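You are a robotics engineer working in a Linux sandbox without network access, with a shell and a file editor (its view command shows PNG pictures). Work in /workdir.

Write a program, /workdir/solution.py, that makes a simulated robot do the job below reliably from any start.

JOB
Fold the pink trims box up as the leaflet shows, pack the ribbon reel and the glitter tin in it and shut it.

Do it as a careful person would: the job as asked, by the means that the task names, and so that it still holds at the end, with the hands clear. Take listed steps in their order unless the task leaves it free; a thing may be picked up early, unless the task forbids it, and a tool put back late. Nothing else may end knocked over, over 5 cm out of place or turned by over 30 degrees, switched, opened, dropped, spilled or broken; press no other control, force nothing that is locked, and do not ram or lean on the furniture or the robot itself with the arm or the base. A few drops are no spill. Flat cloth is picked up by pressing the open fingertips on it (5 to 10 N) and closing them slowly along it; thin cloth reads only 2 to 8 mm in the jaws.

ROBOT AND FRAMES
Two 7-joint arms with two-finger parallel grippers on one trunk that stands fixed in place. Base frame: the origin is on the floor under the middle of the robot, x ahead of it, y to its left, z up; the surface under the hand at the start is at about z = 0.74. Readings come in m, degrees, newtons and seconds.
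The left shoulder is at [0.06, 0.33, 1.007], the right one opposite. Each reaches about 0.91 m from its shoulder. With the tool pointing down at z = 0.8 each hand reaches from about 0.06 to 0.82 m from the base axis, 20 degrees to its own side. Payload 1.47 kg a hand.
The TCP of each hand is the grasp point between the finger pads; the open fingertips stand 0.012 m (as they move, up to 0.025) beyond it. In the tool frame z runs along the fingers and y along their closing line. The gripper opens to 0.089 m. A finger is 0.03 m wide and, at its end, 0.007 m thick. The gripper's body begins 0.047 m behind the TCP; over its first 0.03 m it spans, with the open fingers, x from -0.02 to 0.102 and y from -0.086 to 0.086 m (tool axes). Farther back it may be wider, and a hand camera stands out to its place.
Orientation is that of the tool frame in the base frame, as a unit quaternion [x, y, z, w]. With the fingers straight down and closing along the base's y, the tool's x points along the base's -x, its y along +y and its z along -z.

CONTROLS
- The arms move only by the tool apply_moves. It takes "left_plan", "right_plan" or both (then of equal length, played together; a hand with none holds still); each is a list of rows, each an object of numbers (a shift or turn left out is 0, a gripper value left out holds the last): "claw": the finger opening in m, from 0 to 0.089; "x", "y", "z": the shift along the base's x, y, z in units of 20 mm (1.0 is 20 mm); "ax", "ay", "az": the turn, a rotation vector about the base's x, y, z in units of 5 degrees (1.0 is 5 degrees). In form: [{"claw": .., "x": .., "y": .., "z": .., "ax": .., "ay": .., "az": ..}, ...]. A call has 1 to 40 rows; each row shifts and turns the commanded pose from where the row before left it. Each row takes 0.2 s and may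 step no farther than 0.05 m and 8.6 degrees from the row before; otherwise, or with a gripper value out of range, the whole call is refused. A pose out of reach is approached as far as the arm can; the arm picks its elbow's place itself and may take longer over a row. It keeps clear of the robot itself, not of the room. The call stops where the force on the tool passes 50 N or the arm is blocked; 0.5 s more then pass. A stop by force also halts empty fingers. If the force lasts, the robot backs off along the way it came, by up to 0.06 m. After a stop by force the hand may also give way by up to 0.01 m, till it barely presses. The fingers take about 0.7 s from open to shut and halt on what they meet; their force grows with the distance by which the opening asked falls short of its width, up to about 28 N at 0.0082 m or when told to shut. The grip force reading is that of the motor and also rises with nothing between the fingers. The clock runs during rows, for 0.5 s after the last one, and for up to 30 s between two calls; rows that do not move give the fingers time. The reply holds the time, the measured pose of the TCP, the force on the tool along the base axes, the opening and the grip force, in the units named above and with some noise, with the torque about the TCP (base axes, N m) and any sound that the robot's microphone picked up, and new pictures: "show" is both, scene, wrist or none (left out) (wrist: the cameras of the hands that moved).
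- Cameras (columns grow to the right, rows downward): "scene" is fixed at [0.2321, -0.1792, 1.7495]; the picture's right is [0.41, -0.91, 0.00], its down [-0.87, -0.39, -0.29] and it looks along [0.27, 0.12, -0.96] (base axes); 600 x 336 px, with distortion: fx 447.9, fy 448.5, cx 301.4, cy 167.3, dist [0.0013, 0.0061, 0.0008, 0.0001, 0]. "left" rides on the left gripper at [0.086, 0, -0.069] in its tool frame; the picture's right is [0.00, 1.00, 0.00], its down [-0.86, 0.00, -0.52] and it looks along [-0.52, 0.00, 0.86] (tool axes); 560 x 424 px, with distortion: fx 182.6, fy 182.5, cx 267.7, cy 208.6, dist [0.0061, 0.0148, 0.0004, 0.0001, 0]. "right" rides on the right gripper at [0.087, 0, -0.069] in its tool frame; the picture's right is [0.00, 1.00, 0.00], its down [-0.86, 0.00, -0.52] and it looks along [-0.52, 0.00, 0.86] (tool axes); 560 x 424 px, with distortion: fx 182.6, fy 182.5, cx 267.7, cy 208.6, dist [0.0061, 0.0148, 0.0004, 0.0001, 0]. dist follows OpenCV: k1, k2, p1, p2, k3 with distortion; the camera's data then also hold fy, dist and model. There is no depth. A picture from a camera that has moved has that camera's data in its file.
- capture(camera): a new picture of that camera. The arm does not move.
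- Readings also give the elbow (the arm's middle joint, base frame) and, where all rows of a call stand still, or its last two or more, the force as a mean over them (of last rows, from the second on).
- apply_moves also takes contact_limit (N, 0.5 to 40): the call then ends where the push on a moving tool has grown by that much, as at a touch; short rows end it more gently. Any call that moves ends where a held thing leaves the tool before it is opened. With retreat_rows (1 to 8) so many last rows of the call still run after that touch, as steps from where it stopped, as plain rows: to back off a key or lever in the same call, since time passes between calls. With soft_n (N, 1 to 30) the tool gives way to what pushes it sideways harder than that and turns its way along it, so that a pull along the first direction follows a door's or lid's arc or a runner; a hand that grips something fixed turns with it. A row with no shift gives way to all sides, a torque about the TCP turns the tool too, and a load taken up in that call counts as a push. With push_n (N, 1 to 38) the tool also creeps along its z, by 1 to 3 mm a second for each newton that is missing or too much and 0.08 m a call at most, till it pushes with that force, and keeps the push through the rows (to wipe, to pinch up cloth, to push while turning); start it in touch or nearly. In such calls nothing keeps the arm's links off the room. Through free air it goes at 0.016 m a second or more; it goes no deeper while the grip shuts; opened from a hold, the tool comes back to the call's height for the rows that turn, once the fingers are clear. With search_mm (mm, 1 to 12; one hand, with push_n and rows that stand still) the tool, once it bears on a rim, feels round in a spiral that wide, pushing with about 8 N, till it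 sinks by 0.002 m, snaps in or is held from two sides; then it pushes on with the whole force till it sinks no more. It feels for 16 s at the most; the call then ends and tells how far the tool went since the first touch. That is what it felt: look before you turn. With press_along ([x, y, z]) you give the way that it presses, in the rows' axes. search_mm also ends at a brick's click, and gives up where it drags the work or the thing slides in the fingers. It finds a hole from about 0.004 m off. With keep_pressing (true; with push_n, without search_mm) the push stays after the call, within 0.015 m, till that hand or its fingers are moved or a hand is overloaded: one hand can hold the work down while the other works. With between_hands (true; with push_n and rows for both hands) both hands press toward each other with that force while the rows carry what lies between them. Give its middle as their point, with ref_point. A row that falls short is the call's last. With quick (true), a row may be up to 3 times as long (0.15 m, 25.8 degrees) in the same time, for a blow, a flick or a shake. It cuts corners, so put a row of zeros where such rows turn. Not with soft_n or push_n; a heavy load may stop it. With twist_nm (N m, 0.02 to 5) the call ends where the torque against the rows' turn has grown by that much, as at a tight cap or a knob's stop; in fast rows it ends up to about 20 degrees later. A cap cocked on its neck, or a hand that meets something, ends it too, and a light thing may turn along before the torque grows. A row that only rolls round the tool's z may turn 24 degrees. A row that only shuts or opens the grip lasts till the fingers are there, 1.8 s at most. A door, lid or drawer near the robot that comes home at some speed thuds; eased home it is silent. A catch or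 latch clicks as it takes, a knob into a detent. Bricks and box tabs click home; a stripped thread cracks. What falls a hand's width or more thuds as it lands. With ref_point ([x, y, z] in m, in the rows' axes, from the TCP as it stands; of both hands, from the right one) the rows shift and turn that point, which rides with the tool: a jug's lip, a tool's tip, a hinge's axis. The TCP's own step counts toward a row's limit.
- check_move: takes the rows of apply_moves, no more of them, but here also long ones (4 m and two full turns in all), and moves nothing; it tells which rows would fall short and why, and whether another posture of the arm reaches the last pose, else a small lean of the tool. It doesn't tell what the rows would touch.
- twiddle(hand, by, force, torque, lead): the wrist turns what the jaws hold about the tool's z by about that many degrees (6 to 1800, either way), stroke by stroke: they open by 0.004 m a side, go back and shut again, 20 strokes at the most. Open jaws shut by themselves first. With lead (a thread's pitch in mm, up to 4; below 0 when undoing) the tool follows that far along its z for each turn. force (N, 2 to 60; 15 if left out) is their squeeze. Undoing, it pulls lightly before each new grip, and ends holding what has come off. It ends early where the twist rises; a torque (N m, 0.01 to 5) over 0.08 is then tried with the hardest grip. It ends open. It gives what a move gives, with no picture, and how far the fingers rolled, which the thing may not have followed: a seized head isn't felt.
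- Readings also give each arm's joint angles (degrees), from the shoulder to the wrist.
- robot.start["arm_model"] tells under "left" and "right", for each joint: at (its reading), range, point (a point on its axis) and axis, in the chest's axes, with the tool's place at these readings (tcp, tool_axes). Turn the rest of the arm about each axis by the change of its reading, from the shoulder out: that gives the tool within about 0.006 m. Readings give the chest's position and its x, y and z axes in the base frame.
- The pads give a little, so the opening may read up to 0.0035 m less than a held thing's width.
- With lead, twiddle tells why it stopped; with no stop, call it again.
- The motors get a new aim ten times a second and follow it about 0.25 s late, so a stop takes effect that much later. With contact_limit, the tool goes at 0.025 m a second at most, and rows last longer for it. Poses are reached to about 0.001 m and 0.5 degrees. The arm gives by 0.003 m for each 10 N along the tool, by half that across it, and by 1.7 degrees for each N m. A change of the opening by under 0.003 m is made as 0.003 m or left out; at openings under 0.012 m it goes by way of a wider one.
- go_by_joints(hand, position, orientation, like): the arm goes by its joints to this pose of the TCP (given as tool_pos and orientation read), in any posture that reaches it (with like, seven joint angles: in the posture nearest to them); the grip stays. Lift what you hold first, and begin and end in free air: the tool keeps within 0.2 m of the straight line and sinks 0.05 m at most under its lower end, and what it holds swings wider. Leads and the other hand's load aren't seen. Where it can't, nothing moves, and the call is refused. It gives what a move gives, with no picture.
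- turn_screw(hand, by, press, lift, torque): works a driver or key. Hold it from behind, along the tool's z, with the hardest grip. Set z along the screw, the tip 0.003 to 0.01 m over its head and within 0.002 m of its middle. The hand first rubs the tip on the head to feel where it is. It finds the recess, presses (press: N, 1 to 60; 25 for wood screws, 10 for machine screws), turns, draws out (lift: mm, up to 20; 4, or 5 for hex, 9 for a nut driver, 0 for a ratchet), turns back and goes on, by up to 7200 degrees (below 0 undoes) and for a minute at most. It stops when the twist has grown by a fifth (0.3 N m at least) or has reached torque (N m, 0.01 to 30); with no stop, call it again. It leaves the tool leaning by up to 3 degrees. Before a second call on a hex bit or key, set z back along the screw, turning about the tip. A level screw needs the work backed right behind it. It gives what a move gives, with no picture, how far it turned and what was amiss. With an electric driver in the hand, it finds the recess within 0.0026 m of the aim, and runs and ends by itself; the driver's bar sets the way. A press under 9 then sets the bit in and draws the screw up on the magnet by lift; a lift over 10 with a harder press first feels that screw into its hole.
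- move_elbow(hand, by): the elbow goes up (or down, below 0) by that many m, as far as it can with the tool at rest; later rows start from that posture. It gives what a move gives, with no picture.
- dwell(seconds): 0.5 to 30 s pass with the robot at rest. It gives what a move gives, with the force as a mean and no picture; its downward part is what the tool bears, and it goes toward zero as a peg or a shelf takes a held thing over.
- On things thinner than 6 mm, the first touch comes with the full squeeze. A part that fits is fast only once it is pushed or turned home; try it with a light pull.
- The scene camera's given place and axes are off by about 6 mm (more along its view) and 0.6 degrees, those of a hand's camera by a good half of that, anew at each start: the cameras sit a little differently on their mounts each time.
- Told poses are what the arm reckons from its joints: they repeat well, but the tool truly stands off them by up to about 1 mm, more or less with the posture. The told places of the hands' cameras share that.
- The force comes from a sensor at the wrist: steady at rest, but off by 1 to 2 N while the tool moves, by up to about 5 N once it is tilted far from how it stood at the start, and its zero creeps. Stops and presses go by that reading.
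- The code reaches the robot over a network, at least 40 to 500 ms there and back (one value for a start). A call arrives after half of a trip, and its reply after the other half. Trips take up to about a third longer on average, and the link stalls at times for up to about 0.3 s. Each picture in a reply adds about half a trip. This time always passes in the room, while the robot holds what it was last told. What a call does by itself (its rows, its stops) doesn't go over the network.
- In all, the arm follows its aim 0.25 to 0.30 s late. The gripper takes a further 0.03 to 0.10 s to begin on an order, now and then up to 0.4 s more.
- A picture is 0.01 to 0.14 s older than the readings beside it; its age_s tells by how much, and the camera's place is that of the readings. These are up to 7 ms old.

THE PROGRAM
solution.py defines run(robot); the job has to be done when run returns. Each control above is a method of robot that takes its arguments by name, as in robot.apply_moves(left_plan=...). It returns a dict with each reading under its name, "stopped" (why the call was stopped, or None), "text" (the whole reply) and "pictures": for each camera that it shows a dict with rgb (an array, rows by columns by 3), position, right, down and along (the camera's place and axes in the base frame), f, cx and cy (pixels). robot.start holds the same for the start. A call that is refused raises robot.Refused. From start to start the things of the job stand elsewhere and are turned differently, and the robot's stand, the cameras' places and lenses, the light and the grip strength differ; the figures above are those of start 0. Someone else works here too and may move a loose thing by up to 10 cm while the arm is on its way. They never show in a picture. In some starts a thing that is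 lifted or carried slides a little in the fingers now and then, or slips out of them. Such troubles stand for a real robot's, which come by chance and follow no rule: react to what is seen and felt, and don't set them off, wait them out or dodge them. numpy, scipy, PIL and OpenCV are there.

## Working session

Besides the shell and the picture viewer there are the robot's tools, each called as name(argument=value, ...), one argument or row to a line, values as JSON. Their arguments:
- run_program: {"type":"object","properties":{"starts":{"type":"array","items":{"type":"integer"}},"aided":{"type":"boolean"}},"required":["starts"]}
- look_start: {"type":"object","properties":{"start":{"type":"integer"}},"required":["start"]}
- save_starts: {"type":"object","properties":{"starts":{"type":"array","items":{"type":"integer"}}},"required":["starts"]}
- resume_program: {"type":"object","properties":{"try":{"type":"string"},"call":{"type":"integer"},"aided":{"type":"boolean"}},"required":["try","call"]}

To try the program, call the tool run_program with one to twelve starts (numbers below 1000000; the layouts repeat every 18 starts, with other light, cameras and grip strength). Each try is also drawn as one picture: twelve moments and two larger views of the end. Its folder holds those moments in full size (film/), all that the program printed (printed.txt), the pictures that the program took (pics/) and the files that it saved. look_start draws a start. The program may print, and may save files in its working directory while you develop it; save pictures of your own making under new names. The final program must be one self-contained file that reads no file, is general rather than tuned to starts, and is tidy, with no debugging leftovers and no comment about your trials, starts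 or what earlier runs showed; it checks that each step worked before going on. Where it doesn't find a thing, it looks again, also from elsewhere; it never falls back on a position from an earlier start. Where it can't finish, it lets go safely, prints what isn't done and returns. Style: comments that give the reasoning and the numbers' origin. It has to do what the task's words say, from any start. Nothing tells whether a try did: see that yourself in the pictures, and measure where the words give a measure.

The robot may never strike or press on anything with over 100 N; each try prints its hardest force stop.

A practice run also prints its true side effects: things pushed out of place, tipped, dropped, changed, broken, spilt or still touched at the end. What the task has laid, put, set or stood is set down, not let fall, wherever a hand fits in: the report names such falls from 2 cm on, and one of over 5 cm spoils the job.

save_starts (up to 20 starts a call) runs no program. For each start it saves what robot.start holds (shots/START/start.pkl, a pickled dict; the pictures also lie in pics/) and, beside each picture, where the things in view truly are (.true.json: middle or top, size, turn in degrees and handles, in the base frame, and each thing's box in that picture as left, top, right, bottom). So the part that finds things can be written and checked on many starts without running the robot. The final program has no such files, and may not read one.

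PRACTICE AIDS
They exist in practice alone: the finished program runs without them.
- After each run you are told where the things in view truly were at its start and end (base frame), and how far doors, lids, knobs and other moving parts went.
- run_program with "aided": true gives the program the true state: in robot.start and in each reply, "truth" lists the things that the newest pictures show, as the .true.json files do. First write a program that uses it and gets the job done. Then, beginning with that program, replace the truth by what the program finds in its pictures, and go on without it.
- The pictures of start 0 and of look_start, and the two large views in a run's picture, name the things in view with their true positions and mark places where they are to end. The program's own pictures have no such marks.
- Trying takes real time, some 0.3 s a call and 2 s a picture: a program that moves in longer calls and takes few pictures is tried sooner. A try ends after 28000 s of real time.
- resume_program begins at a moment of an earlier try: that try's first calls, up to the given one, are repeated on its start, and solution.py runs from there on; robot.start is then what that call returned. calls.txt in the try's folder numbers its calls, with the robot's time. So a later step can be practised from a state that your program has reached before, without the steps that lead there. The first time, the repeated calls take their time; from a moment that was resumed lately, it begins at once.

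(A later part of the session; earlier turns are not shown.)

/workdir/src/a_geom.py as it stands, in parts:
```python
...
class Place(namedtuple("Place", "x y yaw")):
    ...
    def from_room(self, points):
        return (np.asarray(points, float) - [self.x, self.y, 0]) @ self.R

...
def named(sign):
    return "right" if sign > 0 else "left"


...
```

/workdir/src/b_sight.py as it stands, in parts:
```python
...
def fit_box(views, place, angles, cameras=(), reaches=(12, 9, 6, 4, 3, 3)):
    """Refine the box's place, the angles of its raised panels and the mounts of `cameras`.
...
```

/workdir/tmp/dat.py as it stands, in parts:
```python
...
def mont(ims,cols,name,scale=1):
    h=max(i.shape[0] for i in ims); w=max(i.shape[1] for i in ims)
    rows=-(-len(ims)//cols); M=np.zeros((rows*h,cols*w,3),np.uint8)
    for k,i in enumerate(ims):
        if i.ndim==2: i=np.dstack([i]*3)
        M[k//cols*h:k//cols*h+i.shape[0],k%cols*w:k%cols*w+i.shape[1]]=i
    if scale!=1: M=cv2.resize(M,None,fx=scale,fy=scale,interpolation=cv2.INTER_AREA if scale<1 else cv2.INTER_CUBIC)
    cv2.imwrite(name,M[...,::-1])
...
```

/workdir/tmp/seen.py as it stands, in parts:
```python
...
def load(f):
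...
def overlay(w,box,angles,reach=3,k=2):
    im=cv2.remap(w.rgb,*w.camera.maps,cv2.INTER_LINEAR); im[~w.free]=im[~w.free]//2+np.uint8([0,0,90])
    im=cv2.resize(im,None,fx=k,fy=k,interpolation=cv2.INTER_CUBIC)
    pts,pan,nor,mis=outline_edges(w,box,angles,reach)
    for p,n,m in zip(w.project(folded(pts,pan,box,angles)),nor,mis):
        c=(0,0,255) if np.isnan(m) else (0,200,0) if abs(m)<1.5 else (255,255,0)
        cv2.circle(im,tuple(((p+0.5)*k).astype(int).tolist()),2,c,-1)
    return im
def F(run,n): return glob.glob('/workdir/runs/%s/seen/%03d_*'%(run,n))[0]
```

```bash
cd /workdir && cat tmp/sh.sh; tmp/sh.sh 069_start223 "roll the inner" "fold up the right lid" 220; echo ------; tmp/sh.sh 069_start226 "raise the front" "zzzz" 220
```

```text
#!/bin/bash
# sh.sh run from to
awk "/$2/,/$3/" /workdir/runs/$1/dev.txt | grep -v jump | sed 's/LBE=[0-9]* //; s/RBE=[0-9]* //; s/; the commanded pose is now the measured one//; s/the force on the tool passed its limit at/LIMIT/; s/(the readings are from after the stop)//; s/stopped in row/row/; s/the held thing left the tool/LEFT/; s/ (left hand)//; s/ (right hand)//' | cut -c1-${4:-170}
#195 ===== roll the inner wall over 0 real 672 sim 434
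#195 plan left  score 12 spare 24 hold [-91.5  18.   26. ] z[  0. -53. -85.] x[  0.  85. -53.]
#197   r tip[296.6 365.9 220.5] e[-0.9 -0.4  0.1] F[-0.4 -0.4  0.5] w56
#199 glance 527 -186 181.6 share 0.82/98 err[0.7 1. ] 0.1
#200   r tip[-93.5  18.5  71.2] e[1.  0.5 0.2] F[-1.2 -1.5  1.3] w56
#201   r tip[-94.5  18.9  26.6] e[-0.   0.9  0.6] F[-1.6 -0.8  1. ] w56
#202   r tip[-91.1  18.7  26.2] e[0.3 0.9 0.2] F[-1.3 -1.4  1.6] w3
#203   l tip[ 212.2 -541.8  217.8] e[-0.3  0.   0.1] F[ 0.   0.6 -0.1] w0
#205 glance 525 -188 181.4 share 0.80/133 err[2.3 3.3] 0.0
#206   l tip[  34.7 -180.1  129.1] e[-0.4 -0.1  0.2] F[-0.3  0.5  0. ] w0
#207   l tip[ 35.2 -47.3  56.8] e[-0.5 16.4 44.8] F[-0.3  2.1  1.7] w51 FW=84 IW=29 LFE=89 LS=90 RFE=89 RS=88 WT=80 box[-1.9 -5. ]
#208   l tip[ 31.2 -59.2  18. ] e[-3.8 -4.   8.9] F[ 2.1 -2.2  4. ] w40 FW=49 IW=29 LFE=96 LS=90 RFE=99 RS=89 WT=88 box[-0.8  0.2] :: row 21: LEFT
#209   l tip[ 30.5 -56.3  16.4] e[-4.4 -0.8  7.1] F[-0.3 -4.5 12.7] w41 FW=50 IW=29 LFE=106 LS=90 RFE=108 RS=89 WT=88 box[-1.1  1.2]
#210   l tip[ 31.  -66.7  15.8] e[-4.   1.7  6.3] F[-3.1 -0.  10.1] w39
#211   l tip[ 31.1 -67.   15.7] e[-3.9  1.4  6.2] F[-2.6 -0.4 10.5] w39 FW=41 IW=29 LFE=87 LS=90 RFE=87 RS=90 WT=91 box[-1.   0.9]
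#212   l tip[ 31.  -60.5  17.8] e[-3.9 -5.2  8.7] F[ 0.7 -0.   4.5] w40 :: row 4: LEFT
#213   l tip[ 30.5 -57.4  16.3] e[-4.5 -2.1  7.1] F[ 0.4 -5.1 14.5] w41
#214   l tip[ 31.4 -68.   14.9] e[-3.6  0.3  5.4] F[-2.6 -0.3 11.3] w38
#215   l tip[ 31.4 -68.4  14.8] e[-3.6 -0.1  5.3] F[-2.4 -0.7 11.4] w38 FW=37 IW=28 LFE=87 LS=90 RFE=87 RS=90 WT=93 box[-0.8  2. ]
#216   l tip[ 31.  -60.5  16.7] e[-3.9 -5.2  7.6] F[ 1.8 -0.7  4.5] w40 :: row 4: LEFT
#217   l tip[ 30.6 -57.3  14.8] e[-4.3 -1.8  5.6] F[ 0.3 -4.8 11.3] w42
#218   l tip[ 32.  -67.6  14.5] e[-3.   0.9  5.1] F[-1.9  1.4  8.3] w37
#219   l tip[ 32.  -67.8  14.5] e[-3.   0.7  5.1] F[-1.8  1.   8.4] w37 FW=33 IW=29 LFE=86 LS=90 RFE=86 RS=90 WT=93 box[-0.9  5. ]
#220   l tip[ 32.5 -65.   14.9] e[-2.3 -9.5  5.9] F[ 1.5 -1.4  3.9] w39 :: row 2: LEFT
#221   l tip[ 31.4 -57.5  13.7] e[-3.8 -1.9  4.4] F[ 4.  -8.6 15. ] w41
#222   l tip[ 31.4 -59.9  16. ] e[-3.6  8.6  6.7] F[ 1.9 -2.2  4.5] w38 :: row 2: LEFT
#223   l tip[ 31.6 -66.9  13.3] e[-3.2  1.3  4. ] F[-1.4 -0.9  8. ] w36
#224   l tip[ 31.8 -67.   13.3] e[-3.1  1.2  4. ] F[-1.4 -0.6  8.1] w36 FW=27 IW=28 LFE=85 LS=90 RFE=83 RS=89 WT=95 box[-1.7  9.2]
#225   l tip[ 32.8 -63.1  13.3] e[-2.1 -7.8  4.3] F[ 1.5 -0.8  4.1] w39 :: row 3: LEFT
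#226   l tip[ 32.3 -58.2  11.8] e[-2.7 -2.7  2.6] F[ 2.2 -6.5  9.4] w40
#226 MISS the inner wall did not come home
#227   l tip[ 34.7 -55.4 122.5] e[ -0.3   0.1 -38.8] F[ 0.   0.  -0.2] w36 :: row 4: LEFT
#228   l tip[ 35.1 -56.1 161.7] e[ 0.3 -0.6  0.4] F[ 0.   0.  -0.2] w35
#230   r tip[-93.4  25.5  27.5] e[-1.   8.9  0.5] F[-1.4 -1.1  1.3] w46
#231   r tip[-93.3  24.8 165.6] e[-0.8  8.2 -0.2] F[-1.3 -1.2  1.1] w46
#234   r tip[295.1 364.7 229.3] e[-0.4 -0.3 -0.7] F[-0.1 -0.5  0.5] w89
#236 survey 527 -197 183.8 share 0.86/461 err[0.5 0.8] -0.0 | FW=45/48 WT=56/54 IW=38/18 RS=77/77 RBE=93/93 RFE=79/78 LS=78/78 LBE=92/92 LFE=79/77 | best 50/54/38:1820 35/54/38:1721 65/54/38:1654
#236 ===== roll the inner wall over 1 real 822 sim 515
#236 plan left  score 25 spare 35 hold [-91.5   0.   26. ] z[  0. -34. -94.] x[  0.  94. -34.]
#238   r tip[309.7 343.2 220.2] e[-0.8  0.5 -0.2] F[-0.1 -0.4  0.2] w56
#240 glance 527 -197 184.1 share 0.91/112 err[0.8 0.2] 0.4
#241   r tip[-95.2  -0.2  70.8] e[-0.6 -0.1 -0.2] F[-1.2 -0.8  0.8] w56
#242   r tip[-95.   -0.1  25.7] e[-0.4 -0.  -0.3] F[-1.2 -1.   0.9] w56
#243   r tip[-92.2  -0.2  25.6] e[-0.8 -0.1 -0.1] F[-1.  -0.9  1.2] w3
#244   l tip[ 189.9 -560.9  230. ] e[-0.3  0.4  0.3] F[ 0.2  0.5 -0.2] w88
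#246 glance 526 -201 183.6 share 0.95/143 err[1.8 4.4] -0.3
#247   l tip[  35.3 -101.8  168.5] e[0.2 0.1 0.2] F[-0.3  1.5 -0.2] w88
#248   l tip[ 34.3 -53.6  55.7] e[ -0.7 -14.2  37.4] F[-0.6 -0.7 -1. ] w65 FW=85 IW=17 LFE=89 LS=90 RFE=94 RS=76 WT=48 box[-1.8  0.5] :: row 30: LEFT
#249   l tip[ 34.3 -47.2  35.4] e[-0.5 -4.4 22.2] F[-0.5  0.3  1.6] w59 FW=90 IW=28 LFE=90 LS=90 RFE=107 RS=87 WT=68 box[-1.3 -0. ] :: row 16: LEFT
#250   l tip[ 34.6 -55.3   7.8] e[-0.2  0.4  2.3] F[ 1.5 -1.4  6.1] w35 FW=89 IW=58 LFE=90 LS=90 RFE=90 RS=90 WT=98 box[-1.8  0.5]
#251   l tip[ 34.3 -68.2   7.6] e[-0.8  0.4  2.1] F[-0.7  1.1  4.9] w10
#252   l tip[ 34.4 -68.2   7.6] e[-0.7  0.3  2.1] F[-0.6  0.9  5.2] w10 FW=90 IW=108 LFE=90 LS=90 RFE=90 RS=88 WT=72 box[-1.6 -1. ]
#253   l tip[ 34.6 -68.1  63. ] e[-0.3 -0.1 -1. ] F[-0.1  0.3  0. ] w0
#254   l tip[ 34.6 -68.   57.2] e[-0.3  0.  15.2] F[ 0.2 -0.6  2.1] w0 FW=90 IW=97 LFE=90 LS=90 RFE=90 RS=89 WT=82 box[-1.7 -0.2] :: heard: click, click row 3: TOUCH
#255   l tip[ 35.  -68.2 162.9] e[ 0.4 -0.2 -0.9] F[0.3 0.8 0.1] w0
#257   r tip[-92.7  -1.3  26.9] e[-0.7  1.4 -0. ] F[-1.  -0.7  1. ] w46
#258   r tip[-92.2  -0.9 164. ] e[-0.3  1.8 -0.9] F[-1.1 -1.2  0.4] w46
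#261   r tip[308.1 340.5 229.8] e[-0.8 -0.3 -0.2] F[-0.1 -0.3  0.5] w89
#263 survey 527 -201 184.8 share 0.93/370 err[0.8 0.6] 0.1 | FW=87/90 WT=82/82 IW=97/97 RS=90/89 RBE=93/92 RFE=90/? LS=90/90 LBE=92/92 LFE=90/90 | best 88/82/97/90/90/90/90:0 65/54/38:-1008 50/54/38:-1167
#263 ===== fold up the right lid wing 0 real 938 sim 576
------
#170 ===== raise the front wall 0 real 561 sim 379
#170 plan left hinge[-15.  -71.5] along[-1. -0.] cam[-1. -0.] score 21 spare 34 hold [-91.5   0.   26. ] z[  0. -34. -94.] x[  0.  94. -34.]
#172   r tip[359.2 270.7 220.7] e[-0.2  0.1  0.3] F[-0.1  0.  -0.3] w56
#174 glance 502 -194 197.5 share 0.94/96 err[ 1.3 -0.6] 0.0
#175   r tip[-94.7   0.2  71.1] e[-0.1  0.   0. ] F[-0.2  0.2 -0.3] w56
#176   r tip[-95.1   0.7  26.5] e[-0.6  0.6  0.4] F[-0.5  0.1 -0.4] w56
#177   r tip[-92.4  -0.2  25.9] e[-0.8 -0.2  0.1] F[-0.5 -0.  -0.2] w3
#178   l tip[  31.2 -580.1  230.2] e[0.1 0.2 0.3] F[ 0.  -0.9  0.3] w89
#180 glance 503 -195 197.0 share 0.89/110 err[0.8 0.3] -0.1
#181   l tip[ -19.  -145.4  119.7] e[-0.3 -0.1  0.1] F[-0.  -1.   0.6] w89
#182   l tip[ -18.8 -148.5   60.2] e[-0.1 -0.3 -0.2] F[-0.1 -1.4  0.4] w89
#183   l tip[ -18.8 -148.6   13.6] e[ 0.  -0.4  0.2] F[ 0.2 -1.   0.9] w89
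#184   l tip[ -18.9 -146.     6.2] e[-0.1  0.3  0.6] F[ 0.1 -0.9  1.7] w89
#185   l tip[ -18.8 -146.1    6.1] e[0.  0.3 1.1] F[ 0.3 -0.7  2.9] w89
#186   l tip[ -19.1 -137.8    6. ] e[-0.3 -1.5  0.6] F[-0.1 -3.6  2.4] w89
#187   l tip[ -19.1 -137.6    5.9] e[-0.3 -2.1  0.5] F[ 0.1 -4.7  2.8] w89
#188   l tip[-15.3 -30.1 119.2] e[-0.3 -0.5  0.2] F[-0.1 -2.2  2.5] w89
#189   l tip[ -14.7 -120.6   63.7] e[ 0.3 -0.4 -0. ] F[ 0.  -0.5  0.8] w89
#190   l tip[ -14.6 -120.5  149.2] e[ 0.4 -0.3 -0.5] F[ 0.2 -0.6  0.5] w89
#192   r tip[-91.9   0.5  27.2] e[-0.4  0.1  0.2] F[-0.2  0.1 -0.3] w46
#193   r tip[-92.3   0.6 128.9] e[-0.7  0.2 -0.3] F[-0.  -0.1 -0.6] w46
#196   r tip[359.2 270.7 229.6] e[-0.2  0.1 -0.3] F[-0.2  0.2 -0.3] w89
#198 survey 502 -195 197.0 share 0.94/417 err[0.7 0.2] -0.2 | FW=38/34 WT=-/11 RS=74/74 RBE=93/93 RFE=79/79 LS=78/78 LBE=93/92 LFE=81/78 | best 40:0 20:-314 10:-600
#198 ===== roll the inner wall over 0 real 630 sim 429
#198   place [ 481.4 -120.   180. ] spare 34, here 0
#198 plan left  score 35 spare 35
#200   l tip[  33.2 -579.8  220.7] e[-0.5  0.3  0.3] F[ 0.1 -0.8  0.3] w56
#202 glance 502 -194 197.1 share 0.90/111 err[ 0.7 -0.2] -0.2
#203   l tip[ 94.9   0.5 126. ] e[0.3 0.5 0.3] F[-0.1 -0.9  0.3] w56
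#204   l tip[94.9 -0.1 73. ] e[ 0.3 -0.1 -0.1] F[-0.  -0.8  0.5] w56
#205   l tip[94.1 -0.4 27.9] e[-0.5 -0.4 -0.2] F[-0.2 -0.7  0.5] w56
#206   l tip[91.5  0.  27.7] e[ 0.  -0.  -0.1] F[-0.2 -0.9  0.5] w3
#207   l tip[  86.  -104.7   28.1] e[ 0.6 -0.2 -0.1] F[-0.4 -0.4  0.1] w3
#208   l tip[92.1  0.  29.5] e[ 0.6  0.1 -0. ] F[ 0.  -0.7  0.1] w46
#209   l tip[ 91.8  -0.8 125.7] e[ 0.3 -0.7 -0. ] F[ 0.4 -0.7  0. ] w46
#212   l tip[ 181.5 -469.9  230.2] e[0.2 0.1 0.3] F[ 0.  -1.   0.2] w89
#214 survey 481 -121 180.0 share 0.92/439 err[0.1 0.9] -0.0 | FW=37/32 WT=-/11 RS=78/77 RBE=94/93 RFE=80/80 LS=78/77 LBE=93/92 LFE=79/77
#214 plan left  score 30 spare 34 hold [91.5  0.  26. ] z[  0. -53. -85.] x[  0.  85. -53.]
#216   r tip[240.8 439.9 219.9] e[ 0.1  0.8 -0.5] F[-0.1 -0.  -0.1] w56
#218 glance 480 -121 179.7 share 0.94/90 err[1.6 0.3] -0.3
#219   r tip[94.5 -0.3 71.4] e[ 0.1 -0.3  0.6] F[-0.1 -0.1 -0.4] w56
#220   r tip[94.6 -0.4 25.9] e[ 0.2 -0.3 -0. ] F[-0.4 -0.  -0.1] w56
#221   r tip[92.  -0.3 26. ] e[ 0.6 -0.1  0.2] F[-0.3  0.2  0. ] w3
#222   l tip[ 181.3 -469.9  218.1] e[-0.4  0.6  0.4] F[ 0.1 -0.9  0.1] w0
#224 glance 482 -127 179.9 share 0.79/140 err[0.  5.9] -0.1
#225   l tip[  -0.5 -180.6  127.5] e[-0.6  0.1  0.2] F[ 0.3 -0.2  0.4] w0
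#226   l tip[ -0.5 -49.7  53.3] e[-0.5 14.4 44.3] F[ 0.7 -1.1  1.5] w50 FW=55 IW=20 LFE=82 LS=82 RFE=87 RS=90 WT=82 box[-0.1 -5.2]
#227   l tip[ -3.2 -56.7  15.3] e[-2.9 -1.3  9.2] F[ 0.7 -0.7  3.4] w41 FW=62 IW=23 LFE=107 LS=87 RFE=90 RS=90 WT=88 box[-0.  -3.6] :: row 21: LEFT
#228   l tip[ -2.9 -55.2  14.9] e[-2.8  0.1  8.8] F[ 0.8 -1.7  3. ] w40 FW=63 IW=23 LFE=107 LS=87 RFE=88 RS=90 WT=88 box[-0.2 -3.2] :: row 3: LEFT
#229   l tip[ -3.1 -53.2  13.8] e[-2.9  2.3  7.7] F[-0.1 -1.4 12.2] w40 FW=65 IW=22 LFE=110 LS=88 RFE=91 RS=90 WT=88 box[-0.2 -3.2]
#230   l tip[ -2.8 -63.7  14.7] e[-2.6  4.7  8.2] F[ 0.2  1.6 12.4] w40
#231   l tip[ -2.8 -64.1  14.6] e[-2.6  4.3  8.1] F[ 0.6  1.1 14. ] w40 FW=55 IW=23 LFE=96 LS=89 RFE=88 RS=90 WT=91 box[ 0.3 -4.2]
#232   l tip[ -3.  -61.2  15.6] e[-2.9 -5.9  9.6] F[ 1.  -1.8  4.2] w40 :: row 3: LEFT
#233   l tip[ -4.1 -55.9  13.8] e[-4.  -0.6  7.6] F[ 1.9 -6.6 16.6] w42
#234   l tip[ -3.7 -64.6  14.5] e[-3.5  3.7  8.1] F[-1.7  0.8 13.3] w40
#235   l tip[ -3.7 -65.   14.4] e[-3.5  3.3  8. ] F[-1.4  0.2 13.4] w40 FW=51 IW=24 LFE=91 LS=89 RFE=88 RS=90 WT=91 box[-0.  -2.1]
#236   l tip[ -3.6 -61.2  15.1] e[-3.6 -6.   9.2] F[ 0.9 -1.8  4.1] w39 :: row 4: LEFT
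#237   l tip[ -4.4 -58.8  15.8] e[-4.2 -3.6  9.9] F[ 1.1 -1.7  3.9] w39 :: row 3: LEFT
#238   l tip[ -4.6 -56.4  14.1] e[-4.5 -1.2  8.1] F[ 3.  -8.  17.7] w41
#239   l tip[ -4.4 -64.2  14.4] e[-4.2  4.1  8. ] F[-2.5  1.2 12.3] w39
#240   l tip[ -4.3 -64.6  14.3] e[-4.1  3.7  7.9] F[-2.1  0.6 12.4] w39 FW=49 IW=24 LFE=96 LS=88 RFE=87 RS=90 WT=92 box[-0.2 -0.6]
#241   l tip[ -4.5 -56.9  15.4] e[-4.4 -1.8  9.4] F[ 1.7 -3.   4.4] w40 :: row 4: LEFT
#242   l tip[ -4.9 -56.   13.7] e[-4.8 -0.7  7.7] F[ 0.8 -6.4 16.6] w41
#243   l tip[ -4.9 -64.6  14.2] e[-4.7  3.7  7.8] F[-2.2 -0.  13.3] w39
#244   l tip[ -4.8 -64.9  14.1] e[-4.6  3.4  7.7] F[-1.9 -0.5 13.4] w39 FW=46 IW=23 LFE=95 LS=88 RFE=87 RS=90 WT=93 box[-0.   1.9]
#245   l tip[ -4.8 -61.7  14.9] e[-4.7 -6.5  9.1] F[ 1.6 -2.4  4.6] w39 :: row 3: LEFT
#246   l tip[ -4.8 -57.5  13.6] e[-4.7 -2.2  7.5] F[ 1.2 -8.4 15.1] w41
#246 MISS the inner wall did not come home
#247   l tip[  0.2 -55.5 153.6] e[ 0.1  0.1 -2.5] F[ 0.1 -0.6 -0.3] w34
#249   r tip[91.9 -0.8 27. ] e[-0.2  4.1 -0. ] F[-0.2  0.2  0.1] w46
#250   r tip[ 92.4  -0.1 166.6] e[0.3 4.8 0.2] F[-0.1  0.1 -0.3] w46
#253   r tip[240.4 434.3 230.3] e[-0.2 -0.   0.4] F[-0.1  0.3 -0.1] w89
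#255 survey 481 -129 177.9 share 0.96/445 err[0.2 0.6] -0.2 | FW=41/48 WT=51/53 IW=36/13 RS=77/77 RBE=93/93 RFE=79/80 LS=78/78 LBE=93/92 LFE=80/78 | best 35/54/38:1748 50/54/38:1616 65/54/38:1424
#255 ===== roll the inner wall over 1 real 815 sim 540
#255 plan left  score 25 spare 35 hold [-91.5  18.   26. ] z[  0. -34. -94.] x[  0.  94. -34.]
#257   r tip[225.4 439.7 220.4] e[-0.1 -0.3 -0. ] F[-0.3  0.1  0.1] w56
#259 glance 481 -127 178.0 share 0.88/108 err[ 1.2 -1.3] -0.1
#260   r tip[-94.5  18.   71.7] e[-0.1 -0.1  0.8] F[-0.4 -0.1  0.3] w56
#261   r tip[-94.8  17.9  26.1] e[-0.4 -0.2  0.2] F[-0.2 -0.   0.2] w56
#262   r tip[-91.5  18.2  26.4] e[-0.1  0.2  0.6] F[-0.2  0.2 -0.1] w3
#263   l tip[ 197.5 -471.3  230.1] e[-0.5 -0.2  0.2] F[ 0.3 -0.7  0.3] w89
#265 glance 482 -132 177.5 share 0.92/131 err[-0.4  3.9] -0.2
#266   l tip[ -35.4 -103.9  173.5] e[-0.4 -0.2  0.5] F[ 0.6 -0.5  0.8] w89
#267   l tip[-38.7 -52.7  50.8] e[-3.6 -9.6 35.6] F[  5.7 -10.   17.5] w67 FW=71 IW=28 LFE=89 LS=90 RFE=90 RS=76 WT=61 tilt1 box[-2.7  4. ]
#268   l tip[-36.8 -56.    9.5] e[-1.9 -0.6  2.6] F[-0.9 -4.1  4.4] w48 FW=82 IW=121 LFE=94 LS=92 RFE=89 RS=90 WT=6 box[ 0.2 -1.6]
#269   l tip[-34.8 -62.8   9. ] e[0.3 5.7 1.5] F[-1.8  5.2  0.2] w48
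#270   l tip[-34.7 -62.8   9. ] e[0.4 5.7 1.5] F[-1.9  5.   0. ] w48 FW=83 IW=121 LFE=89 LS=90 RFE=89 RS=90 WT=6 box[ 2.4 -8. ]
#271   l tip[-36.7 -56.6   8.6] e[-1.6 -0.9  1.7] F[ 0.2 -2.9  4.9] w48
#272   l tip[-34.9 -63.3   8.7] e[0.3 5.3 1.2] F[-2.6  6.6  0.7] w48
#273   l tip[-34.9 -63.2   8.8] e[0.3 5.3 1.3] F[-2.6  6.5  0.6] w48 FW=83 IW=121 LFE=89 LS=90 RFE=89 RS=90 WT=6 box[ 2.4 -8.7]
#274   l tip[-36.5 -56.9   8.4] e[-1.5 -1.2  1.5] F[-0.6 -2.6  4.6] w48
#275   l tip[-34.8 -63.3   8.5] e[0.4 5.3 1. ] F[-2.3  6.4  0.6] w48
#276   l tip[-34.9 -63.3   8.6] e[0.3 5.2 1.1] F[-1.2  6.1  1.6] w48 FW=83 IW=121 LFE=89 LS=90 RFE=89 RS=90 WT=6 box[ 2.4 -8.7]
#277   l tip[-36.4 -57.5   8.4] e[-1.2 -1.8  1.5] F[-0.7 -2.3  4.4] w48
#278   l tip[-34.7 -63.2   8.4] e[0.5 5.5 0.9] F[-2.6  6.9  0.8] w48
#279   l tip[-34.7 -63.2   8.4] e[0.5 5.4 0.9] F[-1.1  6.2  1.5] w48 FW=83 IW=121 LFE=89 LS=90 RFE=89 RS=90 WT=6 box[ 2.4 -8.7]
#280   l tip[-36.5 -57.1   8.3] e[-1.4 -1.4  1.4] F[-0.6 -2.6  4.5] w48
#280 MISS the inner wall did not come home
#281   l tip[-31.2 -52.  142.9] e[  3.2   3.5 -19.8] F[-12.4  12.4 -27.7] w48
#284   r tip[-91.9  17.3  28. ] e[-1.4  2.8  1. ] F[0. 0. 0.] w46
#285   r tip[-90.6  18.2 164.9] e[-0.1  3.7  0.7] F[-0.2 -0.  -0.3] w46
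#288   r tip[223.7 437.9 230.5] e[-0.3 -0.5  0.6] F[-0.2  0.4  0.3] w89
#290 survey 487 -95 169.9 share 0.57/419 err[-0.8  6.4] 0.2 | FW=22/-2 WT=35/20 IW=19/65 BW=-/17 RS=76/76 RBE=93/91 RFE=80/80 LS=79/78 LBE=92/75 LFE=80/63 | best 65/25/8:481 35/54/38:0 50/54/38:-116
#290 found box [ 485.6 -105.1  169.3] 0.87
#294 survey 487 -96 170.0 share 0.55/430 err[-0.9  7.7] 0.3 | FW=23/-2 WT=34/20 IW=18/65 BW=-/17 RS=75/76 RBE=93/91 RFE=80/80 LS=79/78 LBE=92/75 LFE=80/63 | best 65/25/8:301 35/54/38:0 50/54/38:-99
#294 found box [ 486.1 -106.3  169.2] 0.87
#298 survey 487 -95 170.0 share 0.56/424 err[-1.   6.7] 0.3 | FW=22/-2 WT=35/20 IW=19/65 BW=-/17 RS=75/76 RBE=93/91 RFE=80/80 LS=79/78 LBE=92/75 LFE=80/63 | best 65/25/8:329 35/54/38:0 50/54/38:-101
#298 found box [ 485.9 -106.4  169.3] 0.87
#302 survey 487 -96 170.0 share 0.55/426 err[-0.8  6.9] 0.3 | FW=22/-2 WT=35/20 IW=19/65 BW=-/17 RS=75/76 RBE=93/91 RFE=80/80 LS=78/78 LBE=92/75 LFE=80/63 | best 65/25/8:326 35/54/38:0 50/54/38:-100
#302 found box [ 486.2 -106.2  169.1] 0.87
#306 survey 487 -95 170.0 share 0.56/426 err[-1.   6.6] 0.3 | FW=22/-2 WT=35/20 IW=19/65 BW=-/17 RS=76/76 RBE=93/91 RFE=80/80 LS=79/78 LBE=92/75 LFE=80/63 | best 65/25/8:317 35/54/38:0 50/54/38:-101
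#306 found box [ 486.1 -106.   169.2] 0.87
#307 ===== end real 980 sim 645
```

```bash
cd /workdir && diff -r src_066 src | grep -v pycache | head -220; for r in runs/066_* runs/069_*; do echo -n "$r: "; awk '/roll the inner/,/fold up the right lid/' $r/dev.txt | grep -E "glance" | sed 's/.*share//' | tr '\n' '|'; echo; done
```

```text
diff -r src_066/a_geom.py src/a_geom.py
150a151,153
> # The rolled front wall locks itself and the sides, at these angles by its outline.
> ROLLED = {"front wall": 88, "wall top": 82, "inner wall": 97,
>           "left side": 90, "right side": 90, "left front ear": 90, "right front ear": 90}
154a158,161
> 
> 
> def is_rolled(angles):
>     return angles.get("inner wall", 0) > 85
diff -r src_066/b_sight.py src/b_sight.py
319c319
< def fit_box(views, place, angles, cameras=(), reaches=(9, 6, 4, 3, 3)):
---
> def fit_box(views, place, angles, cameras=(), reaches=(12, 9, 6, 4, 3, 3)):
324c324,326
<     doubt = np.concatenate([[20, 20, 8], np.full(len(names), 5.0), *[c.doubt for c in cameras]])
---
>     locked = ROLLED if is_rolled(angles) else {}
>     doubt = np.concatenate([[20, 20, 8], [1.0 if name in locked else 5.0 for name in names],
>                             *[camera.doubt for camera in cameras]])
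372a375,391
> 
> 
> def recognise(views, place, angles, states):
>     """Which of several states the box is in, and its fit. A wrong guess at the folds pulls the
>     fit aside, so guess and fit are improved in turn; a state that fits badly is ruled out."""
>     tried, state = [], states[0]
>     while len(tried) < 6:
>         place, fitted, share = fit_box(views, place, {**angles, **state})
>         tried.append((state, place, fitted, share))
>         states = [each for each in states if each is not state or share > 0.8]
>         if not states:
>             break
>         state = likeliest(views, place, angles, states)
>         for result in tried:
>             if result[0] is state:
>                 return result
>     return max(tried, key=lambda result: result[3])
diff -r src_066/f_bench.py src/f_bench.py
91d90
<         self.room.leaflet = self.seek("leaflet", find_leaflet, 0.55, views)
102,103c101
<         self.board = self.seek("board", find_board, 0.7, views)
<         self.look_at_board(DISC_HEIGHT)
---
>         self.note_board(self.seek("board", find_board, 0.8, views))
107,112c105,108
<     def look_at_board(self, load):
<         """Find the board again from straight above; the hands keep clear of `load` mm over it."""
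<         view = self.look_at(self.board, [U, -U], 260)
<         self.board = self.seek("board", find_board, 0.7, [view])
<         self.room.blocks["board"] = self.board, BOARD_HALF, BOARD_TOP + load
<         return view
---
>     def note_board(self, board, load=DISC_HEIGHT):
>         """Hands and box keep clear of the board, and of `load` mm over it."""
>         self.board = board
>         self.room.blocks["board"] = board, BOARD_HALF, BOARD_TOP + load
120,121c116
<                 state = self.outcomes[0] if self.outcomes else {}
<                 if "lid" in state:  # from above, a raised lid is seen edge on
---
>                 if self.outcomes and "lid" in self.outcomes[0]:  # from above, a raised lid is seen edge on
123,129c118
<                 box, fitted, share = fit_box(views, self.box, {**self.angles, **state})
<                 # A wrong guess at the folds pulls the fit aside, so the two are improved in turn.
<                 for _ in range(3):
<                     guess, state = state, likeliest(views, box, self.angles, self.outcomes or [{}])
<                     box, fitted, share = fit_box(views, box, {**self.angles, **state})
<                     if state == guess:
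<                         break
---
>                 state, box, fitted, share = recognise(views, self.box, self.angles, self.outcomes or [{}])
133a123,125
>                     board, score = find_board(views[:2])  # someone may have moved it
>                     if score > 0.85:
>                         self.note_board(board)
172c164
<         width = 36 if self.angle("inner wall") > 85 else 56  # once locked, the sides stand upright
---
>         width = 36 if is_rolled(self.angles) else 56  # once locked, the sides stand upright
diff -r src_066/g_job.py src/g_job.py
9,10d8
< ROLLED = {"front wall": 90, "wall top": 80, "inner wall": 99,
<           "left side": 90, "right side": 90, "left front ear": 90, "right front ear": 90}
219c217,218
<         spot = self.seek(name, unpacked, 1, [self.look_at_board(0)])
---
>         spot = self.seek(name, unpacked, 1, [self.look_at(self.board, [U, -U], 260)])
>         self.note_board(self.board, 0)
333c332
<                   ("roll the inner wall over", up("inner wall", 85), self.roll_inner_wall),
---
>                   ("roll the inner wall over", lambda: is_rolled(self.angles), self.roll_inner_wall),
340c339
<         return steps + [("shut the lid", lambda: self.lid_slope() > 175, self.shut_lid)]
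---
>         return steps + [("shut the lid", lambda: self.lid_slope() > 172.5, self.shut_lid)]
runs/066_start198:  0.92/92 err[-0.1 -0.5] 0.0| 0.92/128 err[ 1.4 -1.7] 0.2|
runs/066_start199:  0.86/92 err[-0.7 -0.7] 0.2| 0.92/130 err[ 1.3 -1.3] 0.1|
runs/066_start200:  0.96/84 err[0.5 1. ] -0.3| 0.93/138 err[-1.6 -0.3] 0.3|
runs/066_start201:  0.93/95 err[1.4 1. ] -0.0| 0.83/82 err[-0.5  0.4] -0.3|
runs/066_start202:  0.86/105 err[0.7 0.4] -0.1| 0.83/99 err[-0.1  0. ] -0.0| 0.89/130 err[2.3 0.5] 0.2|
runs/066_start203:  0.85/135 err[0.2 0.5] -0.1| 0.63/182 err[2.2 0.4] 0.5|
runs/066_start204:  0.97/99 err[-0.   0.4] 0.0| 0.89/141 err[-1.2  0.4] 0.1|
runs/066_start206:  0.87/108 err[-0.3  0.7] -0.1| 0.94/98 err[0.4 1.1] 0.0| 0.87/144 err[-0.5  1.6] -0.3|
runs/066_start210:  0.92/88 err[1.4 0.8] -0.4| 0.87/141 err[-0.3  0.9] -0.2|
runs/066_start211:  0.85/90 err[ 0.4 -0.6] 0.2| 0.87/129 err[1.9 0.4] 0.3|
runs/066_start212:  0.88/107 err[-0.4  1.1] -0.1| 0.90/93 err[-0.9  1. ] -0.4| 0.88/141 err[0.7 4.1] -0.2|
runs/066_start215:  0.94/82 err[1.  0.6] -0.2| 0.97/140 err[-0.9 -0.5] -0.3|
runs/069_start221:  0.90/116 err[2.  1.2] -0.1| 0.74/178 err[ 2.6 -0.7] 0.4|
runs/069_start223:  0.82/98 err[0.7 1. ] 0.1| 0.80/133 err[2.3 3.3] 0.0| 0.91/112 err[0.8 0.2] 0.4| 0.95/143 err[1.8 4.4] -0.3|
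runs/069_start224:  0.97/85 err[0.8 1.1] 0.0| 0.89/176 err[-1.9  0.3] -0.6|
runs/069_start225:  0.90/112 err[-1.2  1.7] -0.2| 0.86/101 err[ 1.  -0.3] -0.0| 0.75/132 err[0.9 2.2] -0.3|
runs/069_start226:  0.90/111 err[ 0.7 -0.2] -0.2| 0.94/90 err[1.6 0.3] -0.3| 0.79/140 err[0.  5.9] -0.1| 0.88/108 err[ 1.2 -1.3] -0.1| 0.92/131 err[-0.4  3.9] -0.2|
runs/069_start227:  0.85/101 err[-0.2  0. ] -0.0| 0.90/130 err[ 0.3 -0.4] 0.1|
runs/069_start228:  0.93/89 err[1.2 0.9] -0.6| 0.96/139 err[-0.5 -1.6] -0.2|
runs/069_start231:  0.89/86 err[0.6 0.4] -0.4| 0.92/142 err[ 2.2 -0.9] -0.2|
runs/069_start232:  0.89/110 err[ 0.2 -0.1] 0.0| 0.95/97 err[0.2 0.4] 0.1| 0.90/131 err[3.1 2.7] 0.1|
runs/069_start233:  0.95/84 err[1.8 1. ] -0.7| 0.96/136 err[ 1.5 -0.8] -0.6|
```

```bash
cd /workdir && cat tmp/seen.py; cat tmp/sum.py
```

```text
import sys; sys.path.insert(0,'/workdir/src')
from g_job import *
import b_sight,glob
from dat import mont
def load(f):
    d=pickle.load(open(f,'rb')); cams={}; VS=[]
    for v in d['views']:
        p=dict(v['pic']); p['rgb']=cv2.imdecode(p['png'],1)
        if v['cam'] not in cams:
            c=cams[v['cam']]=Camera(v['cam'],p); c.mount,c.grey=d['cams'][v['cam']]
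        w=View(cams[v['cam']],p,v['balls']); w.rgb=p['rgb']; w.truth=v['truth']; w.name=v['cam']; VS.append(w)
    d['VS']=VS; d['T']=tdict(*[v.truth for v in VS]); d['B']=tplace(d['T']); d['box']=d['box'] and Place(*d['box'])
    return d
def overlay(w,box,angles,reach=3,k=2):
    im=cv2.remap(w.rgb,*w.camera.maps,cv2.INTER_LINEAR); im[~w.free]=im[~w.free]//2+np.uint8([0,0,90])
    im=cv2.resize(im,None,fx=k,fy=k,interpolation=cv2.INTER_CUBIC)
    pts,pan,nor,mis=outline_edges(w,box,angles,reach)
    for p,n,m in zip(w.project(folded(pts,pan,box,angles)),nor,mis):
        c=(0,0,255) if np.isnan(m) else (0,200,0) if abs(m)<1.5 else (255,255,0)
        cv2.circle(im,tuple(((p+0.5)*k).astype(int).tolist()),2,c,-1)
    return im
def F(run,n): return glob.glob('/workdir/runs/%s/seen/%03d_*'%(run,n))[0]
import sys,glob,re
for r in sys.argv[1:]:
  for d in sorted(glob.glob('/workdir/runs/%s*'%r),key=lambda d:int(d.split('start')[-1])):
    L=open(d+'/dev.txt').read().splitlines(); print('==',d.split('/')[-1],L[-1][:60])
    last=None
    for l in L:
        if '=====' in l:
            m=re.search(r'===== (.*) (\d) real',l)
            if m: last=m[1]
            if m and m[2]!='0': print('   ',l[:70])
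        elif 'MISS' in l or 'seek' in l: print('   ',last,':',l[:150])
        elif 'survey' in l or 'glance' in l or ' lid ' in l[:10]:
            m=re.search(r'share ([\d.]+)/\d+ err\[\s*(\S+)\s+(\S+)\s*\] (\S+)',l)
            if m and (float(m[1])<0.72 or max(abs(float(m[2])),abs(float(m[3])))>(3 if 'survey' in l else 5)): print('   ',last,':',l[:110])
        elif ' discs ' in l:
            bad='ORDER' in l
            for sc,nm in re.findall(r' ([-\d.]+):(\S+)',l):
                if 'NONE' in nm: bad|=float(sc)>0.45
                else: bad|=float(sc)<0.68 or float(nm.split('~')[1])>5
            if bad: print('   ',last,':',l[:110])
    S=[l for l in L if 'survey' in l]
    if S: print('    last',S[-1][:230])
```

```bash
cd /workdir && cat > tmp/g1.py <<'E'
from seen import *
ims=[]
for run,n in (('069_start226',224),('069_start226',265),('069_start223',205),('069_start223',246)):
    d=load(F(run,n)); ang=dict(d['angles'])
    if d['pinching']: ang[named(d['pinching'][1])+' side']=90
    for reaches in ((5,3,3),(12,9,6,4,3)):
        box,fit,share=fit_box(d['VS'],d['box'],ang,reaches=reaches)
        print(run,n,d['B'].from_room([d['box'].x,d['box'].y,0])[:2],'->',d['B'].from_room([box.x,box.y,0])[:2],'%.2f'%share,{k:round(v) for k,v in fit.items()})
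    print({n:round(q['now']) for n,q in d['T'].items() if abs(q.get('now',0))>1})
    ims.append(overlay(d['VS'][0],box,fit,k=2)[::1,::1])
mont(ims,2)
E
cd tmp && python g1.py; cat dat.py | grep -A8 "def mont"
```

```text
069_start226 224 [ 1.2 -0.3] -> [0.  5.9] 0.79 {'right side': 88, 'left side': 78, 'right front ear': 80, 'right back ear': 93, 'left front ear': 80, 'left back ear': 93, 'front wall': 36}
069_start226 224 [ 1.2 -0.3] -> [0.  5.9] 0.79 {'right side': 88, 'left side': 78, 'right front ear': 80, 'right back ear': 93, 'left front ear': 80, 'left back ear': 93, 'front wall': 36}
{'right side': 90, 'right back ear': 93, 'right front ear': 85, 'inner wall': 1, 'wall top': 11, 'front wall': 32, 'left back ear': 92, 'left front ear': 77, 'left side': 77}
069_start226 265 [ 0.7 -0.5] -> [-0.6  4. ] 0.90 {'right side': 75, 'left side': 90, 'right front ear': 80, 'right back ear': 94, 'left front ear': 81, 'left back ear': 93, 'front wall': 40, 'wall top': 42, 'inner wall': 35}
069_start226 265 [ 0.7 -0.5] -> [-0.4  3.9] 0.92 {'right side': 76, 'left side': 90, 'right front ear': 80, 'right back ear': 93, 'left front ear': 81, 'left back ear': 93, 'front wall': 40, 'wall top': 42, 'inner wall': 35}
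{'left side': 89, 'left back ear': 92, 'left front ear': 86, 'inner wall': 13, 'wall top': 53, 'front wall': 46, 'right back ear': 93, 'right front ear': 79, 'right side': 77}
069_start223 205 [0.3 0.6] -> [2.3 3.3] 0.80 {'right side': 76, 'left side': 88, 'right front ear': 79, 'right back ear': 93, 'left front ear': 79, 'left back ear': 93, 'front wall': 35}
069_start223 205 [0.3 0.6] -> [2.3 3.2] 0.80 {'right side': 76, 'left side': 88, 'right front ear': 79, 'right back ear': 93, 'left front ear': 79, 'left back ear': 93, 'front wall': 35}
{'left side': 90, 'left back ear': 92, 'left front ear': 84, 'inner wall': 1, 'wall top': 13, 'front wall': 29, 'right front ear': 78, 'right back ear': 93}
069_start223 246 [0.9 0.5] -> [1.8 4.4] 0.95 {'right side': 77, 'left side': 90, 'right front ear': 80, 'right back ear': 93, 'left front ear': 79, 'left back ear': 93, 'front wall': 40, 'wall top': 49, 'inner wall': 32}
069_start223 246 [0.9 0.5] -> [1.8 4.9] 0.94 {'right side': 77, 'left side': 90, 'right front ear': 80, 'right back ear': 93, 'left front ear': 79, 'left back ear': 93, 'front wall': 39, 'wall top': 45, 'inner wall': 36}
{'left side': 90, 'left back ear': 92, 'left front ear': 87, 'inner wall': 18, 'front wall': 45, 'wall top': 54, 'right front ear': 78, 'right back ear': 92, 'right side': 77}
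def mont(ims,cols,name,scale=1):
    h=max(i.shape[0] for i in ims); w=max(i.shape[1] for i in ims)
    rows=-(-len(ims)//cols); M=np.zeros((rows*h,cols*w,3),np.uint8)
    for k,i in enumerate(ims):
        if i.ndim==2: i=np.dstack([i]*3)
        M[k//cols*h:k//cols*h+i.shape[0],k%cols*w:k%cols*w+i.shape[1]]=i
    if scale!=1: M=cv2.resize(M,None,fx=scale,fy=scale,interpolation=cv2.INTER_AREA if scale<1 else cv2.INTER_CUBIC)
    cv2.imwrite(name,M[...,::-1])
import sys; sys.path.insert(0,'/workdir/src'); sys.path.insert(0,'/workdir')Traceback (most recent call last):
  File "/workdir/tmp/g1.py", line 11, in <module>
    mont(ims,2)
    ~~~~^^^^^^^
TypeError: mont() missing 1 required positional argument: 'name'
```

```bash
cd /workdir/tmp && sed -i "s/mont(ims,2)/mont(ims,2,'m.png',0.8)/" g1.py && python g1.py >/dev/null
```

```text
(no output)
```

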